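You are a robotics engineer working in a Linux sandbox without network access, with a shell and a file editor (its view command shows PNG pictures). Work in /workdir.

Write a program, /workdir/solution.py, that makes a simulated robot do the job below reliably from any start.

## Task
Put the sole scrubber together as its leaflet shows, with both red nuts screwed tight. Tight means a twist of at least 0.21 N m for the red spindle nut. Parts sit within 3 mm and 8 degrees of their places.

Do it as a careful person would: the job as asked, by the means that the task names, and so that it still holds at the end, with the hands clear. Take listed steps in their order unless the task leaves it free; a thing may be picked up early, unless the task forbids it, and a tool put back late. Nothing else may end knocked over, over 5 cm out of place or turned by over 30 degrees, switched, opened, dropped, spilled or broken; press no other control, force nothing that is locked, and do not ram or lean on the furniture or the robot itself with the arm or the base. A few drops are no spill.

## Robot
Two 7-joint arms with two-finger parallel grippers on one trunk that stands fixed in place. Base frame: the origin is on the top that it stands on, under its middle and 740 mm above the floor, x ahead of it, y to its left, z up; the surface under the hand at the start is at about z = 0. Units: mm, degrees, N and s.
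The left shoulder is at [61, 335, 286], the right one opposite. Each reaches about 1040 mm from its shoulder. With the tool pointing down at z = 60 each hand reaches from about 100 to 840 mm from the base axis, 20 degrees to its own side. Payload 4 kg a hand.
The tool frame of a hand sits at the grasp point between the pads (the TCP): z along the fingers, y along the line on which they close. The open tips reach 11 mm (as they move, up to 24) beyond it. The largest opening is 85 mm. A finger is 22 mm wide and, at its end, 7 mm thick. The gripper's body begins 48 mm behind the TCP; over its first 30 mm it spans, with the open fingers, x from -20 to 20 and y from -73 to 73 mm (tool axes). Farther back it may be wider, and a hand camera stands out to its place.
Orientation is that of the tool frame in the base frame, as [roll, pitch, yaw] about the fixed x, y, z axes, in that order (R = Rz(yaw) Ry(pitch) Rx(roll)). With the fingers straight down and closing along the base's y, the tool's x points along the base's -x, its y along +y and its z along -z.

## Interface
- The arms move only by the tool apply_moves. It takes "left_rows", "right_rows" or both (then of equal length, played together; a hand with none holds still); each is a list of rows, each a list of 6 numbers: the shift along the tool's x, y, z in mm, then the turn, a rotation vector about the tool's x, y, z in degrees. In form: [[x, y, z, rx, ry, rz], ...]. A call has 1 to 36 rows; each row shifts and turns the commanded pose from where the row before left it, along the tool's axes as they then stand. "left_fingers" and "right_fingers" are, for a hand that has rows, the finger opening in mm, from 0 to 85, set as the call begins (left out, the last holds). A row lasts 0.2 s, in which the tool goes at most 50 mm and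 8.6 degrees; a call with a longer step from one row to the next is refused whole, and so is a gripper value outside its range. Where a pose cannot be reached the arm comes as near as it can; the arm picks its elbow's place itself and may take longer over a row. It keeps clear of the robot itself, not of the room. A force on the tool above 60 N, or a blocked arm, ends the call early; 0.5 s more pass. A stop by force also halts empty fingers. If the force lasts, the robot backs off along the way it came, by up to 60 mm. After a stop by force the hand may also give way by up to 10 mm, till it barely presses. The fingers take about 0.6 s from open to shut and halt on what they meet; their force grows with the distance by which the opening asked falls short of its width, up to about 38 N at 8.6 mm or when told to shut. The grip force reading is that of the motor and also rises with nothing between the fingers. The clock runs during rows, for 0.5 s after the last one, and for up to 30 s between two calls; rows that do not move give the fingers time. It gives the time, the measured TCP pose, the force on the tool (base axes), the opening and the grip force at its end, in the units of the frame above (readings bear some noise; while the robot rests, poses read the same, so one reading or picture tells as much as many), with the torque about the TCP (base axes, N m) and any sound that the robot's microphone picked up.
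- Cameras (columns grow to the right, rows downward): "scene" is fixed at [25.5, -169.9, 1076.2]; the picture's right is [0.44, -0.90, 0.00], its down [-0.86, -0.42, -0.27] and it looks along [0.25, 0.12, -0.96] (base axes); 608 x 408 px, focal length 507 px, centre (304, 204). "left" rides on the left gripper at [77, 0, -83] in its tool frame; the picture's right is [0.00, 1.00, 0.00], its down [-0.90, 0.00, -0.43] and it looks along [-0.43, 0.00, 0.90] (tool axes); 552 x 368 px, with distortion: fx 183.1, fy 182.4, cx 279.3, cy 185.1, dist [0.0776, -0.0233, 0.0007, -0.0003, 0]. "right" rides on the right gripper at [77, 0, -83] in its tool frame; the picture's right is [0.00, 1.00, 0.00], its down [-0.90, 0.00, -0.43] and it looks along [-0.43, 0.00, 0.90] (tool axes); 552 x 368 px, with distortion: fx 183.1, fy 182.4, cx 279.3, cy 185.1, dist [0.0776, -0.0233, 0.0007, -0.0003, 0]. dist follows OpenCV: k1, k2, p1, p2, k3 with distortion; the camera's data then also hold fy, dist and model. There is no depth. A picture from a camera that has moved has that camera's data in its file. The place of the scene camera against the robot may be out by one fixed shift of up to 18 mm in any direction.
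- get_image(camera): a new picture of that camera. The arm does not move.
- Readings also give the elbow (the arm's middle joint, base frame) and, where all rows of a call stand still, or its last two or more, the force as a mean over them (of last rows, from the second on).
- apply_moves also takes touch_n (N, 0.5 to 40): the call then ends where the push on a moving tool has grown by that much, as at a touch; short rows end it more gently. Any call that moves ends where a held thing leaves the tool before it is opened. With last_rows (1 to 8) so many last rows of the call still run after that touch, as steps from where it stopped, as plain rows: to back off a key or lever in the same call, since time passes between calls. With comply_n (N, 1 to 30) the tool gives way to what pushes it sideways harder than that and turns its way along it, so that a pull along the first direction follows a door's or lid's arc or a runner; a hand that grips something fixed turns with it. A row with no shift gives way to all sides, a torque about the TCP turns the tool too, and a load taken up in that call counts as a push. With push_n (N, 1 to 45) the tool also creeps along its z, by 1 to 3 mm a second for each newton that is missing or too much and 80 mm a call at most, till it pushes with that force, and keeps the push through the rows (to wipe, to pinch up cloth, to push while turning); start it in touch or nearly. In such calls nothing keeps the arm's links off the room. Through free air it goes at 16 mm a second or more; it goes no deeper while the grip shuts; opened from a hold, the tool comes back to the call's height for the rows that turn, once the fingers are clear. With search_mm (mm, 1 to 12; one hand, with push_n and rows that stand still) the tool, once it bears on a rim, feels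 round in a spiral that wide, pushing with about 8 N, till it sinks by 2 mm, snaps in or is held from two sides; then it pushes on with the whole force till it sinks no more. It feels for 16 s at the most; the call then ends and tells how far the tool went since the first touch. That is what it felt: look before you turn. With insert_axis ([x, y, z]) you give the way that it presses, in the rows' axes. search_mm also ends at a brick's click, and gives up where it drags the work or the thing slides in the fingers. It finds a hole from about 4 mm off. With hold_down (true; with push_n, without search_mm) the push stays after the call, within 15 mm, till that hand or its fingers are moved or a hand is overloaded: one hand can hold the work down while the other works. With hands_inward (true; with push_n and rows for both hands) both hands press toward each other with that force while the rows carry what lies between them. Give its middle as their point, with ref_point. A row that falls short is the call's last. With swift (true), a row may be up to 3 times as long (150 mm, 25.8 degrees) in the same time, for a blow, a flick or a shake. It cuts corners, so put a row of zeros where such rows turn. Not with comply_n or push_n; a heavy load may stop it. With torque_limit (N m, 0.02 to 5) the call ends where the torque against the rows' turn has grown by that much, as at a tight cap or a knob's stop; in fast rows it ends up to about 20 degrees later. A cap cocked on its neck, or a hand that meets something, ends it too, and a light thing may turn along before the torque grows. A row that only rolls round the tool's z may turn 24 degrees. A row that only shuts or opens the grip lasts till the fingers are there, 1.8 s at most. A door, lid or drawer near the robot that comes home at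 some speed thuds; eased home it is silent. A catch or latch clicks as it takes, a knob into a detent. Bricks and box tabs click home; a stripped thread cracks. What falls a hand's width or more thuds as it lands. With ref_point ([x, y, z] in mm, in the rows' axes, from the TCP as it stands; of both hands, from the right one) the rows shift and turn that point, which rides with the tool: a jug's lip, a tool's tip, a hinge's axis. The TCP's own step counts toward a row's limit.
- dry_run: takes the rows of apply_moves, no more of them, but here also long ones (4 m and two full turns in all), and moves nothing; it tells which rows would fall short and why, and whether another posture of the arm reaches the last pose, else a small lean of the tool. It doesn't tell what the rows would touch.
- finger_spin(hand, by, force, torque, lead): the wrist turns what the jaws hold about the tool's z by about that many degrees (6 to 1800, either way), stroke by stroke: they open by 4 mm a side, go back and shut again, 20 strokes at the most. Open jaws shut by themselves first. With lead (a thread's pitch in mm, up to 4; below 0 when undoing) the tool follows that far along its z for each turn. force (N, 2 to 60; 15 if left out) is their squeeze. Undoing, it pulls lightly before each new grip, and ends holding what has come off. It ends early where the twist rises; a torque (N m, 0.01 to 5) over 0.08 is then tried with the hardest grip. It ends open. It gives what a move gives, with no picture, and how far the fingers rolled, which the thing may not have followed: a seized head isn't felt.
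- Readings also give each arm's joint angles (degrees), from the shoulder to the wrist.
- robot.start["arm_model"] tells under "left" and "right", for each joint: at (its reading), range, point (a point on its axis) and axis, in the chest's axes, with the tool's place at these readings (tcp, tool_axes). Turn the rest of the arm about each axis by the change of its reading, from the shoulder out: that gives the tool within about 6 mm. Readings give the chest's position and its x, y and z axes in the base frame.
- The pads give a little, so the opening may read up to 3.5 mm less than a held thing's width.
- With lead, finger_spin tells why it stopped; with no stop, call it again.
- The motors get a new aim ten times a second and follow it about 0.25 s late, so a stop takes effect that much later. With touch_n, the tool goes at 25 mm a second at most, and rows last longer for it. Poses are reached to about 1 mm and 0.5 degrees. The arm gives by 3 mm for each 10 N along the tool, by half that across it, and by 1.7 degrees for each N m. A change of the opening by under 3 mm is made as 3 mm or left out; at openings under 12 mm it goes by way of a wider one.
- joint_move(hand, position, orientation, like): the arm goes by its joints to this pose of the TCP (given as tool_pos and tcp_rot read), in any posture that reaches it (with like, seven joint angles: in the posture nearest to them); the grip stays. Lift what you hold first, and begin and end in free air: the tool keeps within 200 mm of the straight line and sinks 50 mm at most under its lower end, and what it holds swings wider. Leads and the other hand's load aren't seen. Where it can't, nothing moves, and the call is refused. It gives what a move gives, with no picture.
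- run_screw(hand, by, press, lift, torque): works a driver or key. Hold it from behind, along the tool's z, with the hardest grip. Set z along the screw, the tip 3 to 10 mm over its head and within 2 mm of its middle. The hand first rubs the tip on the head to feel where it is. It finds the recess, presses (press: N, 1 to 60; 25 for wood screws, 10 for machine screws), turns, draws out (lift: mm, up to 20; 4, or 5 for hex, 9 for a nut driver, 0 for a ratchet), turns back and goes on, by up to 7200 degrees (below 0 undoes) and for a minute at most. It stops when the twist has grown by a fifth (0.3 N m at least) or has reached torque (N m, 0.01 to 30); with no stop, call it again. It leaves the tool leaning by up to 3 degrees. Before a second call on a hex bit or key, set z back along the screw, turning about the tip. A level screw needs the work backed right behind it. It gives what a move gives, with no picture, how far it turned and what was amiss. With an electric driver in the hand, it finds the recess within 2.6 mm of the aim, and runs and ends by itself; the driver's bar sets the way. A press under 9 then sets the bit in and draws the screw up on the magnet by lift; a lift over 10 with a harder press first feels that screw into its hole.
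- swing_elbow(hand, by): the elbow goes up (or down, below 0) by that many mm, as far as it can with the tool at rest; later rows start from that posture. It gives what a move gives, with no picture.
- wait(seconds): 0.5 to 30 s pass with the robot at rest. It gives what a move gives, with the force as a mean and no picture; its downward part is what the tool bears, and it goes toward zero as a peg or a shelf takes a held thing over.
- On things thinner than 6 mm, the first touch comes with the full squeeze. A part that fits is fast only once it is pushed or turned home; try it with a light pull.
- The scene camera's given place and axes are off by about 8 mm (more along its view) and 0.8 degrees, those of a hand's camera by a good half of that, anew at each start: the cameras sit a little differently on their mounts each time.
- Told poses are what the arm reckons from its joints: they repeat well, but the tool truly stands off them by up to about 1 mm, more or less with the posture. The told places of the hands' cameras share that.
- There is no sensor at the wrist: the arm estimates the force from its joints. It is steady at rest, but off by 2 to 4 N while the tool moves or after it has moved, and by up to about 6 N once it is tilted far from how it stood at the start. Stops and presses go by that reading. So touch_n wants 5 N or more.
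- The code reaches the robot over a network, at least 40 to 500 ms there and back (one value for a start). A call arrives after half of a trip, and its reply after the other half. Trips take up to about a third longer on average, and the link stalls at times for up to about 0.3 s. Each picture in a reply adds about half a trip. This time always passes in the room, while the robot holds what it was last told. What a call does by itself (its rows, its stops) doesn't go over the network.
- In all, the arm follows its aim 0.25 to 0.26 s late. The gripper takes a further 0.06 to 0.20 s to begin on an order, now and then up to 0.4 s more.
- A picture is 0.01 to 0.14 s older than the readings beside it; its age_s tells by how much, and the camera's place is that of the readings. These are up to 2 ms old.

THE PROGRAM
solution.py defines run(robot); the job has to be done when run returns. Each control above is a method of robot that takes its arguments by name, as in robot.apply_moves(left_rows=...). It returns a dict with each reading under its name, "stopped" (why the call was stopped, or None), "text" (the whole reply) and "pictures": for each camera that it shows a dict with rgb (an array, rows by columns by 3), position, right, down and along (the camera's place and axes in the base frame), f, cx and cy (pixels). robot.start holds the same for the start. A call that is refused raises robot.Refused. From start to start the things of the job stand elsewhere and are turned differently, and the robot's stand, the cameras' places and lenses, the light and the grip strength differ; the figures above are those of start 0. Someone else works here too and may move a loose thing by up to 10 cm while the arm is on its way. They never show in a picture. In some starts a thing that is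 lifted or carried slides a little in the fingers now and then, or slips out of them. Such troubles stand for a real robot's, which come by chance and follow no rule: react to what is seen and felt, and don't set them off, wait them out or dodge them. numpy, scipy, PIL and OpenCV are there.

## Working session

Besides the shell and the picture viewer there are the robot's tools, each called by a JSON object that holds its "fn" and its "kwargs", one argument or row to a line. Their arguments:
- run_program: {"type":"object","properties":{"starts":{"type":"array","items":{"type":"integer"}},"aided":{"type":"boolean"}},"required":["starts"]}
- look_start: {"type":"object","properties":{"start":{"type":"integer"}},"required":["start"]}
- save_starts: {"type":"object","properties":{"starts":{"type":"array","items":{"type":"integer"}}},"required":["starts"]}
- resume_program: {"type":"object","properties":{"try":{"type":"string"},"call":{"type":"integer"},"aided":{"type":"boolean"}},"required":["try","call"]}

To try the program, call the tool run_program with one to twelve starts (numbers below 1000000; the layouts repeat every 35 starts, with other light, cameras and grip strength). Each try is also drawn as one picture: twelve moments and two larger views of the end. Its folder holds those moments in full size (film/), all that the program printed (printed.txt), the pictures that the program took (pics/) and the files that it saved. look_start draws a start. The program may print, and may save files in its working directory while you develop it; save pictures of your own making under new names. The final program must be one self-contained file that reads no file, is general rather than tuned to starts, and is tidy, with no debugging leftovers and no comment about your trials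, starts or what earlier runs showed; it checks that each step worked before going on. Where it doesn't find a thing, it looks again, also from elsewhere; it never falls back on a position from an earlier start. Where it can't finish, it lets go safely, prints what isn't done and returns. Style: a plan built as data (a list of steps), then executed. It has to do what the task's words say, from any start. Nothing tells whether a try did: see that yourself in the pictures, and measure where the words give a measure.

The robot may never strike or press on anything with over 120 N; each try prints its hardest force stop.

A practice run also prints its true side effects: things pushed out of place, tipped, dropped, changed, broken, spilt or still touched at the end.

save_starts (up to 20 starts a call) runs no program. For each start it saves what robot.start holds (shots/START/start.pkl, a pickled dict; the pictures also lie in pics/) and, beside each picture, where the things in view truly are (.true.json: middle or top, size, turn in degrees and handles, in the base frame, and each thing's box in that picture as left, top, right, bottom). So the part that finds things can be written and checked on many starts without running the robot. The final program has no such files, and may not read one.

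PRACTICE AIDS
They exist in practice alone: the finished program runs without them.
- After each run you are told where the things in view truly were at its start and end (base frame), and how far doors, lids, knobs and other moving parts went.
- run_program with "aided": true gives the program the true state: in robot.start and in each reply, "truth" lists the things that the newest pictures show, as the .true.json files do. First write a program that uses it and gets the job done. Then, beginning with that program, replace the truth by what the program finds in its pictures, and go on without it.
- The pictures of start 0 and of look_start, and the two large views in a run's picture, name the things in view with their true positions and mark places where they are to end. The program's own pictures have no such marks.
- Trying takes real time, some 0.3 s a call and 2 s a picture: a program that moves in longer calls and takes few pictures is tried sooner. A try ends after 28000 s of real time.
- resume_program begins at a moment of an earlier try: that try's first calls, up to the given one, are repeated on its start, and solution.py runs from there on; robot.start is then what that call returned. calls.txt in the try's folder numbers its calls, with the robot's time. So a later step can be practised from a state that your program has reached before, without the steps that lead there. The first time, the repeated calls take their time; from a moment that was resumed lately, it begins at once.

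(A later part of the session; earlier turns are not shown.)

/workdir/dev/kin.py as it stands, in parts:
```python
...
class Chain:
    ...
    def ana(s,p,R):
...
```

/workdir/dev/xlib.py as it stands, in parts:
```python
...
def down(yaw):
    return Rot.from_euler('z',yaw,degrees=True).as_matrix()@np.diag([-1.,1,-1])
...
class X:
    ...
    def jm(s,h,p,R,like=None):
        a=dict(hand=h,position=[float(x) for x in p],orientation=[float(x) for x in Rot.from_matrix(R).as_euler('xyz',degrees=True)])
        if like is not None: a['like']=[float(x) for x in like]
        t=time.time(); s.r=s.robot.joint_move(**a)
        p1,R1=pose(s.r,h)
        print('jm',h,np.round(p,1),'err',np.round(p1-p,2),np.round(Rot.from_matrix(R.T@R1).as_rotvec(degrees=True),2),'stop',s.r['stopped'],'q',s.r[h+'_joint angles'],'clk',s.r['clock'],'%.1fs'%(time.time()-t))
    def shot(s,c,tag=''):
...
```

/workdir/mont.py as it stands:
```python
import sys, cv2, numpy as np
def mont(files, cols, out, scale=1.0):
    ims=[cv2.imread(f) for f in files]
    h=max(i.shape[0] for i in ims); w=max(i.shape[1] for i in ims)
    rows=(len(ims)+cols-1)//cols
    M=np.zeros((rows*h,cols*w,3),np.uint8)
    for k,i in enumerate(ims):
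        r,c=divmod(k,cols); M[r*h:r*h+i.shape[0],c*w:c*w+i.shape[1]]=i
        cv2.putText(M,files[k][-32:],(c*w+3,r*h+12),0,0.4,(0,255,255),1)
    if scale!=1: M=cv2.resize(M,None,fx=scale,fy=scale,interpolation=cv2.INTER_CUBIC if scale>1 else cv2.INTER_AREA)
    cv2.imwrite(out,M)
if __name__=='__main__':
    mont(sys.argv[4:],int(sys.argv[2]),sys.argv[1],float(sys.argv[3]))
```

{"fn": "run_program", "kwargs": {
  "starts": [1]
}}

```text
start 1: the program ran to its end; ended at 111 s after 75 calls; force stops 0; side effects: none; picture: runs/005_start1/film.png
truly, at the start (base frame, mm): black brush ring middle [411.0, 341.0, 9.0], turned -156.0 degrees; blue brush ring middle [520.0, 284.0, 9.0], turned -128.0 degrees; white brush ring middle [274.0, 167.0, 9.0], turned 42.0 degrees; flange middle [273.0, -83.0, 5.0], turned -71.0 degrees; splash guard middle [394.0, 219.0, 31.0], turned -46.0 degrees; black brush ring middle [597.0, -358.0, 9.0], turned -10.0 degrees; blue brush ring middle [357.0, -282.0, 9.0], turned -172.0 degrees; white brush ring middle [402.0, -403.0, 9.0], turned 93.0 degrees; flange middle [174.0, -130.0, 5.0], turned -111.0 degrees; flange middle [215.0, -14.0, 5.0], turned 107.0 degrees; splash guard middle [204.0, -239.0, 31.0], turned -101.0 degrees; flat sole brush middle [455.0, -278.0, 16.0], turned 152.0 degrees; red spindle nut middle [322.0, 247.0, 7.0], turned 178.0 degrees; red spindle nut middle [312.0, -358.0, 7.0], turned 71.0 degrees; scrubber leaflet middle [627.0, -25.0, 133.0], turned -89.0 degrees; worn stud middle [412.0, 420.0, 133.0], turned -90.0 degrees
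truly, at the end (base frame, mm): black brush ring middle [411.0, 341.0, 9.0], turned -156.0 degrees; blue brush ring middle [520.0, 284.0, 9.0], turned -128.0 degrees; white brush ring middle [274.0, 167.0, 9.0], turned 42.0 degrees; flange middle [273.0, -83.0, 5.0], turned -71.0 degrees; splash guard middle [394.0, 219.0, 31.0], turned -46.0 degrees; black brush ring middle [597.0, -358.0, 9.0], turned -10.0 degrees; blue brush ring middle [357.0, -282.0, 9.0], turned -172.0 degrees; white brush ring middle [402.0, -403.0, 9.0], turned 93.0 degrees; flange middle [174.0, -130.0, 5.0], turned -111.0 degrees; flange middle [215.0, -14.0, 5.0], turned 107.0 degrees; splash guard middle [204.0, -239.0, 31.0], turned -101.0 degrees; flat sole brush middle [455.0, -278.0, 16.0], turned 152.0 degrees; red spindle nut middle [322.0, 247.0, 7.0], turned 178.0 degrees; red spindle nut middle [312.0, -358.0, 7.0], turned 71.0 degrees; scrubber leaflet middle [627.0, -25.0, 133.0], turned -89.0 degrees; worn stud middle [360.0, 420.0, 133.0], turned -90.0 degrees
89.1, 0.4, 66.2, 51.0] 68.2
jm right [420.9 -40.  211. ] err [ 0.1 -0.1 -0.4] [ 0.2 -0.1  0. ] stop None q [37.6, 26.1, -1.3, 91.2, 0.6, 63.0, 50.9] clk 69.6 0.5s
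   like [38.8 25.9  0.  91.4 -0.  62.7 51.2]
jm tool-cmd [ 0.1 -0.1 -0.4] [-0.1  0.2 -0. ] cam-cmd [0.5 0.5 1. ] [-25.54  -0.15  90.01] [1.4, -0.1, 2.9] [37.6, 26.1, -1.3, 91.2, 0.6, 63.0, 50.9] 69.6
jm right [423.9 -40.  211. ] err [ 0.1 -0.1  0.3] [0.2 0.  0. ] stop None q [37.4, 26.3, -1.3, 90.7, 0.5, 63.2, 51.1] clk 71.0 0.4s
   like [38.6 26.2  0.  90.9 -0.  62.9 51.4]
jm tool-cmd [ 0.1 -0.1  0.3] [-0.   0.2 -0. ] cam-cmd [0.6 0.9 1. ] [-25.52  -0.14  90.01] [1.2, 0.4, 1.9] [37.4, 26.3, -1.3, 90.7, 0.5, 63.2, 51.1] 71.0
jm right [223.9 -40.   81. ] err [-0.  -0.1  0. ] [0.1 0.  0. ] stop None q [58.7, 25.6, -2.0, 125.4, 1.6, 29.1, 28.2] clk 74.0 1.0s
   like [ 60.5  25.5   0.  125.6  -0.   28.9  29.5]
jm tool-cmd [-0.  -0.1  0. ] [ 0.   0.1 -0. ] cam-cmd [0.6 0.7 1.1] [-25.51  -0.11  90.02] [2.2, -0.3, 2.6] [58.7, 25.6, -2.0, 125.4, 1.6, 29.1, 28.2] 74.0
clock: 74.0
left_tool_pos: [349.9, 329.8, 479.7]
left_tcp_rot: [180.0, 0.0, -90.1]
left_force: [-0.1, -0.5, -0.9]
left_ft_torque: [0.19, -0.14, 0.08]
left_width: 85.3
left_grasp_force: 0.1
left_joint angles: [0.6, -1.8, 0.8, 76.5, 0.0, 105.3, 90.3]
left_elbow: [47.1, 336.0, 706.0]
right_tool_pos: [223.9, -40.1, 81.0]
right_tcp_rot: [-179.9, 0.0, 90.0]
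right_force: [2.2, -0.3, 2.6]
right_ft_torque: [0.12, 0.26, 0.07]
right_width: 85.3
right_grasp_force: 0.0
right_joint angles: [58.7, 25.6, -2.0, 125.4, 1.6, 29.1, 28.2]
right_elbow: [159.1, -178.2, 664.8]
chest position: [0.1, -0.0, 285.9]
chest axes: [[1.0, 0.0, 0.0], [0.0, 1.0, 0.0], [0.0, 0.0, 1.0]]
60 60.5 0.1 75.8
shot f60 0.4s
50 50.3 0.2 77.3
shot f50 0.4s
40 40.5 0.0 79.0
shot f40 0.4s
30 30.3 0.1 80.6
shot f30 0.4s
20 20.4 0.0 82.1
shot f20 0.4s
10 9.9 0.1 83.7
shot f10 0.4s
0 0.0 21.8 85.6
shot f0 0.5s
85 85.3 0.2 87.5
shot f85 0.4s
jm right [ 350 -330  480] err [-0.2  0.   0.5] [-0.   0.2  0.3] stop None q [12.2, -2.2, 12.1, 76.7, 0.2, 105.4, 89.6] clk 92.7 1.7s
   like [  0.   -1.8   0.   76.5  -0.  105.3  90. ]
[[ 448.87 -328.77 1026.39]]
jm right [ 448.9 -328.8 1026.4] err [ 0.23 -0.43  0.01] [-0.11 -0.01  0.  ] stop None q [-1.8, -9.9, -0.7, 39.8, -1.4, 50.2, -89.4] clk 102.6 3.5s
shot park 0.5s
jm right [ 350 -100  200] err [ 0.   0.3 -0.3] [-0.3  0.1  0.1] stop None q [36.7, 15.6, -2.1, 109.8, 0.9, 54.3, 50.6] clk 111.0 2.8s
   like [ 38.4  15.7   0.  109.6  -0.   54.7  51.6]
```

```bash
cd /workdir; head -48 runs/005_start1/printed.txt | cut -c1-220; python3 - <<'E'
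from mont import mont
import glob
f=sorted(glob.glob('runs/005_start1/x*.png'))
mont(f,3,'viz/m1.png',1)
E
```

```text
jm left [350 330 480] err [-0.4 -0.1  0. ] [-0.  0. -0.] stop None q [0.6, -1.9, 0.8, 76.5, 0.0, 105.3, 90.2] clk 3.4 1.1s
   like [ -0.   -1.8   0.   76.5   0.  105.3  90. ]
jm right [420. -40. 230.] err [0.4 0.  0. ] [-0.1 -0.   0.1] stop None q [37.0, 24.7, -2.5, 89.5, 1.2, 65.8, 50.1] clk 13.1 3.0s
   like [38.9 24.7  0.  89.5 -0.  65.8 51.1]
jm tool-cmd [0.4 0.  0. ] [-0.  -0.1 -0.1] cam-cmd [0.9 0.9 1. ] [-25.49   0.15  90.18] [3.1, -0.9, 0.7] [37.0, 24.7, -2.5, 89.5, 1.2, 65.8, 50.1] 13.1
wait tool-cmd [0.5 0.  0.2] [-0.  -0.1 -0.2] cam-cmd [0.9 0.9 1.3] [-25.47   0.17  90.19] [3.0, -1.0, 0.8] [37.0, 24.7, -2.5, 89.5, 1.2, 65.8, 50.1] 14.7
wait tool-cmd [0.5 0.  0.2] [-0.  -0.1 -0.2] cam-cmd [0.9 0.9 1.3] [-25.47   0.17  90.19] [3.1, -1.0, 0.9] [37.0, 24.7, -2.5, 89.5, 1.2, 65.8, 50.1] 16.4
[0, 0, 0] tool-cmd [0.5 0.  0.2] [-0.  -0.1 -0.2] cam-cmd [0.9 0.9 1.3] [-25.47   0.17  90.19] [3.2, -0.9, 0.8] [37.0, 24.7, -2.5, 89.5, 1.2, 65.8, 50.1] 17.7
[0, 0, 0] tool-cmd [0.5 0.  0.2] [-0.  -0.1 -0.2] cam-cmd [0.9 0.9 1.3] [-25.47   0.17  90.19] [3.2, -0.9, 0.8] [37.0, 24.7, -2.5, 89.5, 1.2, 65.8, 50.1] 19.0
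[0, 0, 10] tool-cmd [ 0.5 -0.2 -0.5] [ 0.1 -0.1 -0.2] cam-cmd [0.8 0.6 1.3] [-25.45   0.18  90.18] [2.5, -1.1, -0.2] [36.9, 24.1, -2.6, 88.5, 1.2, 67.3, 50.1] 20.4
[0, 0, 10] tool-cmd [ 0.  -0.5 -0.1] [-0.  -0.1 -0.2] cam-cmd [0.6 0.4 1.1] [-25.47   0.17  90.19] [2.4, -1.1, 1.3] [36.9, 23.6, -2.6, 87.3, 1.2, 69.0, 50.1] 21.7
[0, 0, -20] tool-cmd [ 0.2 -0.1 -0.3] [-0.  -0.1 -0.2] cam-cmd [0.9 0.6 0.6] [-25.49   0.13  90.19] [2.5, 0.2, 1.4] [36.8, 24.7, -2.8, 89.5, 1.3, 65.7, 50.0] 23.0
[1, 0, 0] tool-cmd [-0.7  0.   0. ] [-0.  -0.1 -0.2] cam-cmd [0.5 1.3 1.1] [-25.47   0.17  90.18] [2.4, 0.1, 1.5] [36.8, 24.7, -2.7, 89.5, 1.3, 65.7, 50.0] 24.3
[-1, 0, 0] tool-cmd [ 0.2  0.  -0.1] [-0.  -0.1 -0.2] cam-cmd [0.6 0.7 1.2] [-25.46   0.19  90.18] [2.6, 0.7, 1.1] [36.8, 24.7, -2.8, 89.6, 1.3, 65.7, 50.0] 25.6
[0.3, 0, 0] tool-cmd [-0.1  0.  -0.1] [-0.  -0.1 -0.2] cam-cmd [0.4 0.7 1. ] [-25.46   0.18  90.18] [2.5, 0.8, 1.2] [36.8, 24.7, -2.8, 89.6, 1.3, 65.7, 50.0] 27.0
[0.3, 0, 0] tool-cmd [-0.3  0.  -0.1] [-0.  -0.1 -0.2] cam-cmd [0.1 0.7 1.1] [-25.46   0.18  90.18] [2.4, 0.8, 1.3] [36.8, 24.7, -2.8, 89.6, 1.3, 65.7, 50.0] 28.3
[0.3, 0, 0] tool-cmd [-0.6  0.  -0.1] [-0.  -0.1 -0.2] cam-cmd [-0.3  0.7  1.1] [-25.46   0.18  90.18] [2.4, 0.8, 1.3] [36.8, 24.7, -2.8, 89.6, 1.3, 65.7, 50.0] 29.6
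[0, 30, 0] tool-cmd [0.4 0.3 0.2] [-0.1 -0.1 -0.2] cam-cmd [0.6 0.9 1. ] [-25.51   0.15  90.17] [2.8, -1.2, -0.9] [39.4, 27.3, -3.1, 85.2, 1.7, 67.5, 47.0] 30.9
[0, -30, 0] tool-cmd [-0.6  0.1  0.1] [ 0.1 -0.1 -0.1] cam-cmd [0.1 0.5 1.6] [-25.42   0.22  90.22] [0.6, -0.7, 0.7] [36.4, 24.7, -3.2, 89.6, 1.5, 65.6, 49.9] 32.3
[-40, 0, 0] tool-cmd [ 0.3  0.2 -0.4] [-0.  -0.3 -0.2] cam-cmd [0.4 1.1 0.6] [-25.46   0.2   90.19] [4.0, 0.7, -0.1] [39.0, 21.0, -4.1, 95.4, 1.8, 63.4, 46.1] 33.6
[40, 0, 0] tool-cmd [ 0.1 -0.2 -0.1] [-0.  -0.  -0.1] cam-cmd [0.7 0.5 0.5] [-25.51   0.1   90.18] [2.0, 0.0, 0.9] [37.4, 24.8, -1.8, 89.4, 0.8, 65.9, 50.6] 34.9
[0, 0, 40] tool-cmd [-0.  -0.4  0.4] [ 0.1 -0.2 -0.2] cam-cmd [0.4 0.7 2. ] [-25.42   0.21  90.19] [1.7, -0.1, -1.4] [37.2, 22.6, -2.0, 84.9, 0.9, 72.3, 50.4] 36.3
[0, 0, -40] tool-cmd [0.3 0.3 0.2] [-0.  -0.  -0.2] cam-cmd [0.7 1.  0.6] [-25.5    0.13  90.19] [2.6, -2.3, 0.9] [37.1, 24.8, -2.3, 89.2, 1.1, 65.9, 50.2] 37.6
jm right [420.9 -40.  230. ] err [-0.1  0.3  0. ] [0.2 0.  0.1] stop None q [39.5, 24.6, 1.5, 89.6, -0.9, 65.7, -37.9] clk 43.4 2.1s
   like [ 38.8  24.7   0.   89.4  -0.   65.9 -38.8]
jm tool-cmd [-0.1  0.3  0. ] [ 0.2 -0.  -0.1] cam-cmd [-0.2  0.7  0.9] [-25.41  -0.21  90.04] [2.8, -0.4, 1.4] [39.5, 24.6, 1.5, 89.6, -0.9, 65.7, -37.9] 43.4
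jm right [420.9 -40.  230. ] err [0.3 0.2 0.2] [0.2 0.  0. ] stop None q [39.8, 24.6, 1.6, 89.6, -0.6, 65.7, -128.1] clk 49.2 2.2s
   like [  38.8   24.7    0.    89.4   -0.    65.9 -128.8]
jm tool-cmd [0.3 0.2 0.2] [ 0.  -0.2 -0. ] cam-cmd [0.2 1.2 1.4] [-25.49  -0.29  89.96] [2.8, 0.0, 0.8] [39.8, 24.6, 1.6, 89.6, -0.6, 65.7, -128.1] 49.2
jm right [420.9 -40.  230. ] err [-0.4 -0.2 -0.4] [-0.1 -0.   0.3] stop None q [36.4, 24.8, -3.1, 89.5, 1.4, 65.6, 109.9] clk 62.5 5.1s
   like [ 38.8  24.7   0.   89.4  -0.   65.9 111.2]
jm tool-cmd [-0.4 -0.2 -0.4] [ 0.09 -0.05 -0.3 ] cam-cmd [0.18 0.9  0.5 ] [-25.5    0.16  90.3 ] [2.3, -0.8, -0.8] [36.4, 24.8, -3.1, 89.5, 1.4, 65.6, 109.9] 62.5
jm right [420.9 -40.  230. ] err [-0.  -0.1 -0.2] [0.2 0.  0. ] stop None q [37.7, 24.9, -1.2, 89.2, 0.4, 66.1, 51.0] clk 66.8 1.4s
   like [38.8 24.7  0.  89.4 -0.  65.9 51.2]
jm tool-cmd [-0.  -0.1 -0.2] [-0.   0.2 -0. ] cam-cmd [0.7 0.8 1.1] [-25.51  -0.12  90.01] [3.6, -0.6, -0.7] [37.7, 24.9, -1.2, 89.2, 0.4, 66.1, 51.0] 66.8
jm right [420.9 -40.  231. ] err [ 0.1  0.2 -0.1] [0.2 0.  0. ] stop None q [37.7, 24.8, -1.2, 89.1, 0.4, 66.2, 51.0] clk 68.2 0.5s
   like [38.8 24.7  0.  89.3 -0.  66.  51.2]
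jm tool-cmd [ 0.1  0.2 -0.1] [-0.   0.2 -0. ] cam-cmd [0.8 0.9 1. ] [-25.49  -0.11  90.01] [2.4, -2.4, -2.0] [37.7, 24.8, -1.2, 89.1, 0.4, 66.2, 51.0] 68.2
jm right [420.9 -40.  211. ] err [ 0.1 -0.1 -0.4] [ 0.2 -0.1  0. ] stop None q [37.6, 26.1, -1.3, 91.2, 0.6, 63.0, 50.9] clk 69.6 0.5s
   like [38.8 25.9  0.  91.4 -0.  62.7 51.2]
jm tool-cmd [ 0.1 -0.1 -0.4] [-0.1  0.2 -0. ] cam-cmd [0.5 0.5 1. ] [-25.54  -0.15  90.01] [1.4, -0.1, 2.9] [37.6, 26.1, -1.3, 91.2, 0.6, 63.0, 50.9] 69.6
jm right [423.9 -40.  211. ] err [ 0.1 -0.1  0.3] [0.2 0.  0. ] stop None q [37.4, 26.3, -1.3, 90.7, 0.5, 63.2, 51.1] clk 71.0 0.4s
   like [38.6 26.2  0.  90.9 -0.  62.9 51.4]
jm tool-cmd [ 0.1 -0.1  0.3] [-0.   0.2 -0. ] cam-cmd [0.6 0.9 1. ] [-25.52  -0.14  90.01] [1.2, 0.4, 1.9] [37.4, 26.3, -1.3, 90.7, 0.5, 63.2, 51.1] 71.0
jm right [223.9 -40.   81. ] err [-0.  -0.1  0. ] [0.1 0.  0. ] stop None q [58.7, 25.6, -2.0, 125.4, 1.6, 29.1, 28.2] clk 74.0 1.0s
   like [ 60.5  25.5   0.  125.6  -0.   28.9  29.5]
jm tool-cmd [-0.  -0.1  0. ] [ 0.   0.1 -0. ] cam-cmd [0.6 0.7 1.1] [-25.51  -0.11  90.02] [2.2, -0.3, 2.6] [58.7, 25.6, -2.0, 125.4, 1.6, 29.1, 28.2] 74.0
clock: 74.0
```

View /workdir/viz/m1.png

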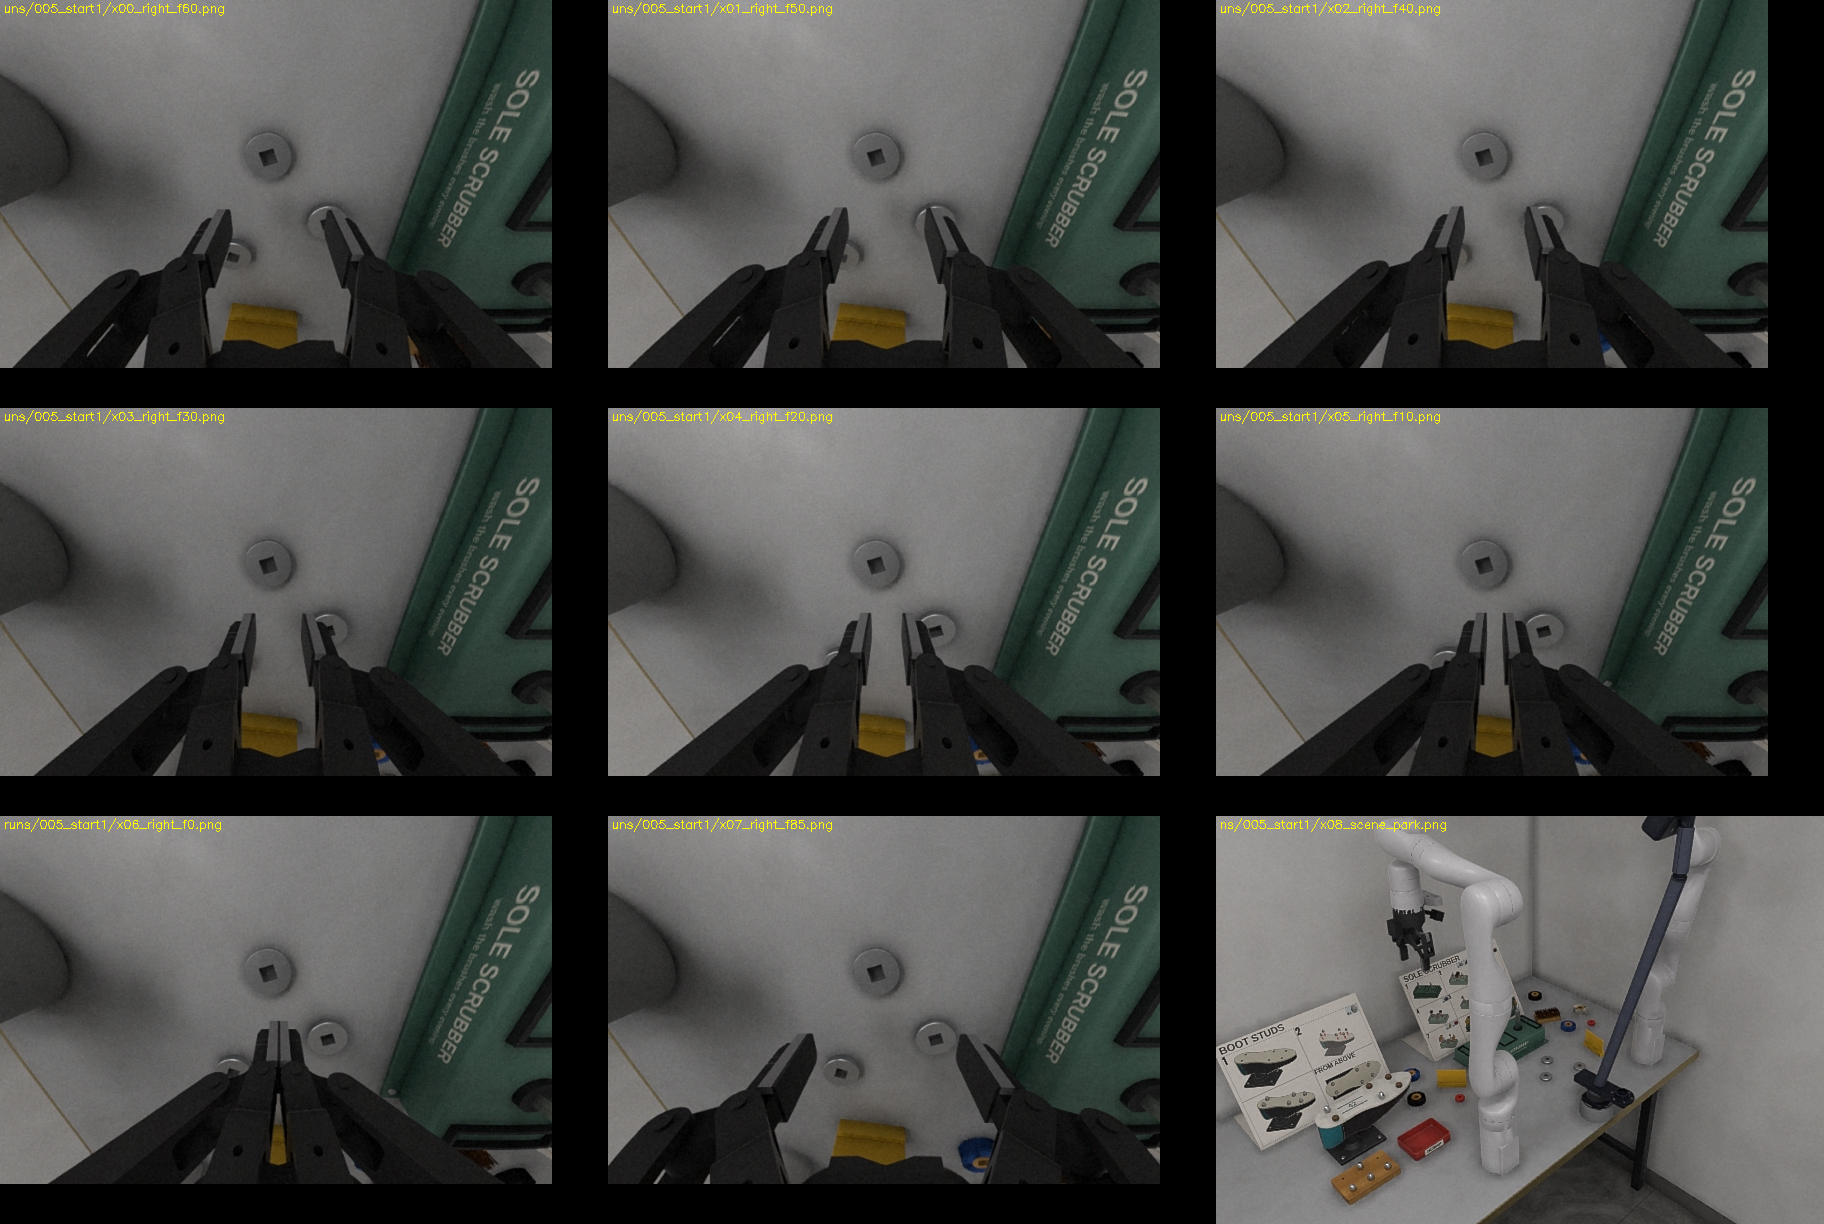

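```bash
cd /workdir; cat > dev/e4.py <<'E'
def ray(P,uv):
    K=np.array([[P['f'],0,P['cx']],[0,P['fy'],P['cy']],[0,0,1]])
    n=cv2.undistortPoints(np.array(uv,float).reshape(-1,1,2),K,np.array(P['dist'])).reshape(-1,2)
    return np.c_[n,np.ones(len(n))]@np.array([P['right'],P['down'],P['along']])
def run(robot):
    x=X(robot); ch={h:Chain(robot.start,h) for h in ('left','right')}
    P=robot.start['pictures']['left']; im=cv2.GaussianBlur(P['rgb'].astype(np.float32),(0,0),1); im/=np.median(im.reshape(-1,3),0)
    g=(im[...,1]-im[...,0])/(im.sum(2)+.1)>0.08; g&=im[...,1]>im[...,2]
    n,lab,st,_=cv2.connectedComponentsWithStats(cv2.morphologyEx(g.astype(np.uint8),cv2.MORPH_CLOSE,np.ones((5,5))))
    best=None
    for k in range(1,n):
        if st[k,4]<500: continue
        v,u=np.nonzero(lab==k); d=ray(P,np.c_[u,v]); W=P['position']+d*((50-P['position'][2])/d[:,2:])
        r=cv2.minAreaRect(W[:,:2].astype(np.float32)); sc=abs(max(r[1])-290)+abs(min(r[1])-140)
        if best is None or sc<best[0]: best=(sc,r)
    print(best); hx,hy=best[1][0]
    def view(h,p,yaw,tag):
        R=down(yaw); q=ch[h].ana(p,R); x.jm(h,p,R,q)
        if tag:
            x.shot(h,tag); x.shots[-1]['cmd']=(np.array(p,float),R)
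    view('left',[350,330,480],120,None)
    for h,s in (('right',-1),('left',1)):
        for yaw in ((-10,-100,-190,-280) if s<0 else (0,90,180,270)):
            if s<0 and hy<-100 or s>0: yaw+=s*5
            if s<0: yaw=yaw+(15 if yaw==-280 else 0)
            view(h,[hx-20,hy,215],yaw,'cal')
        view(h,[223,s*120,260],s*180,'sur')
        view(h,[320,s*320,260],s*170,'sur')
        view(h,[380,s*320,260],s*90,'sur')
        view(h,[480,s*300,290],s*10,'sur')
        if s<0: view(h,[350,s*330,480],s*60,None)
    pickle.dump(x.shots,open('shots.pkl','wb'))
E
cat dev/xlib.py dev/kin.py dev/e4.py > solution.py
```

```text
(no output)
```

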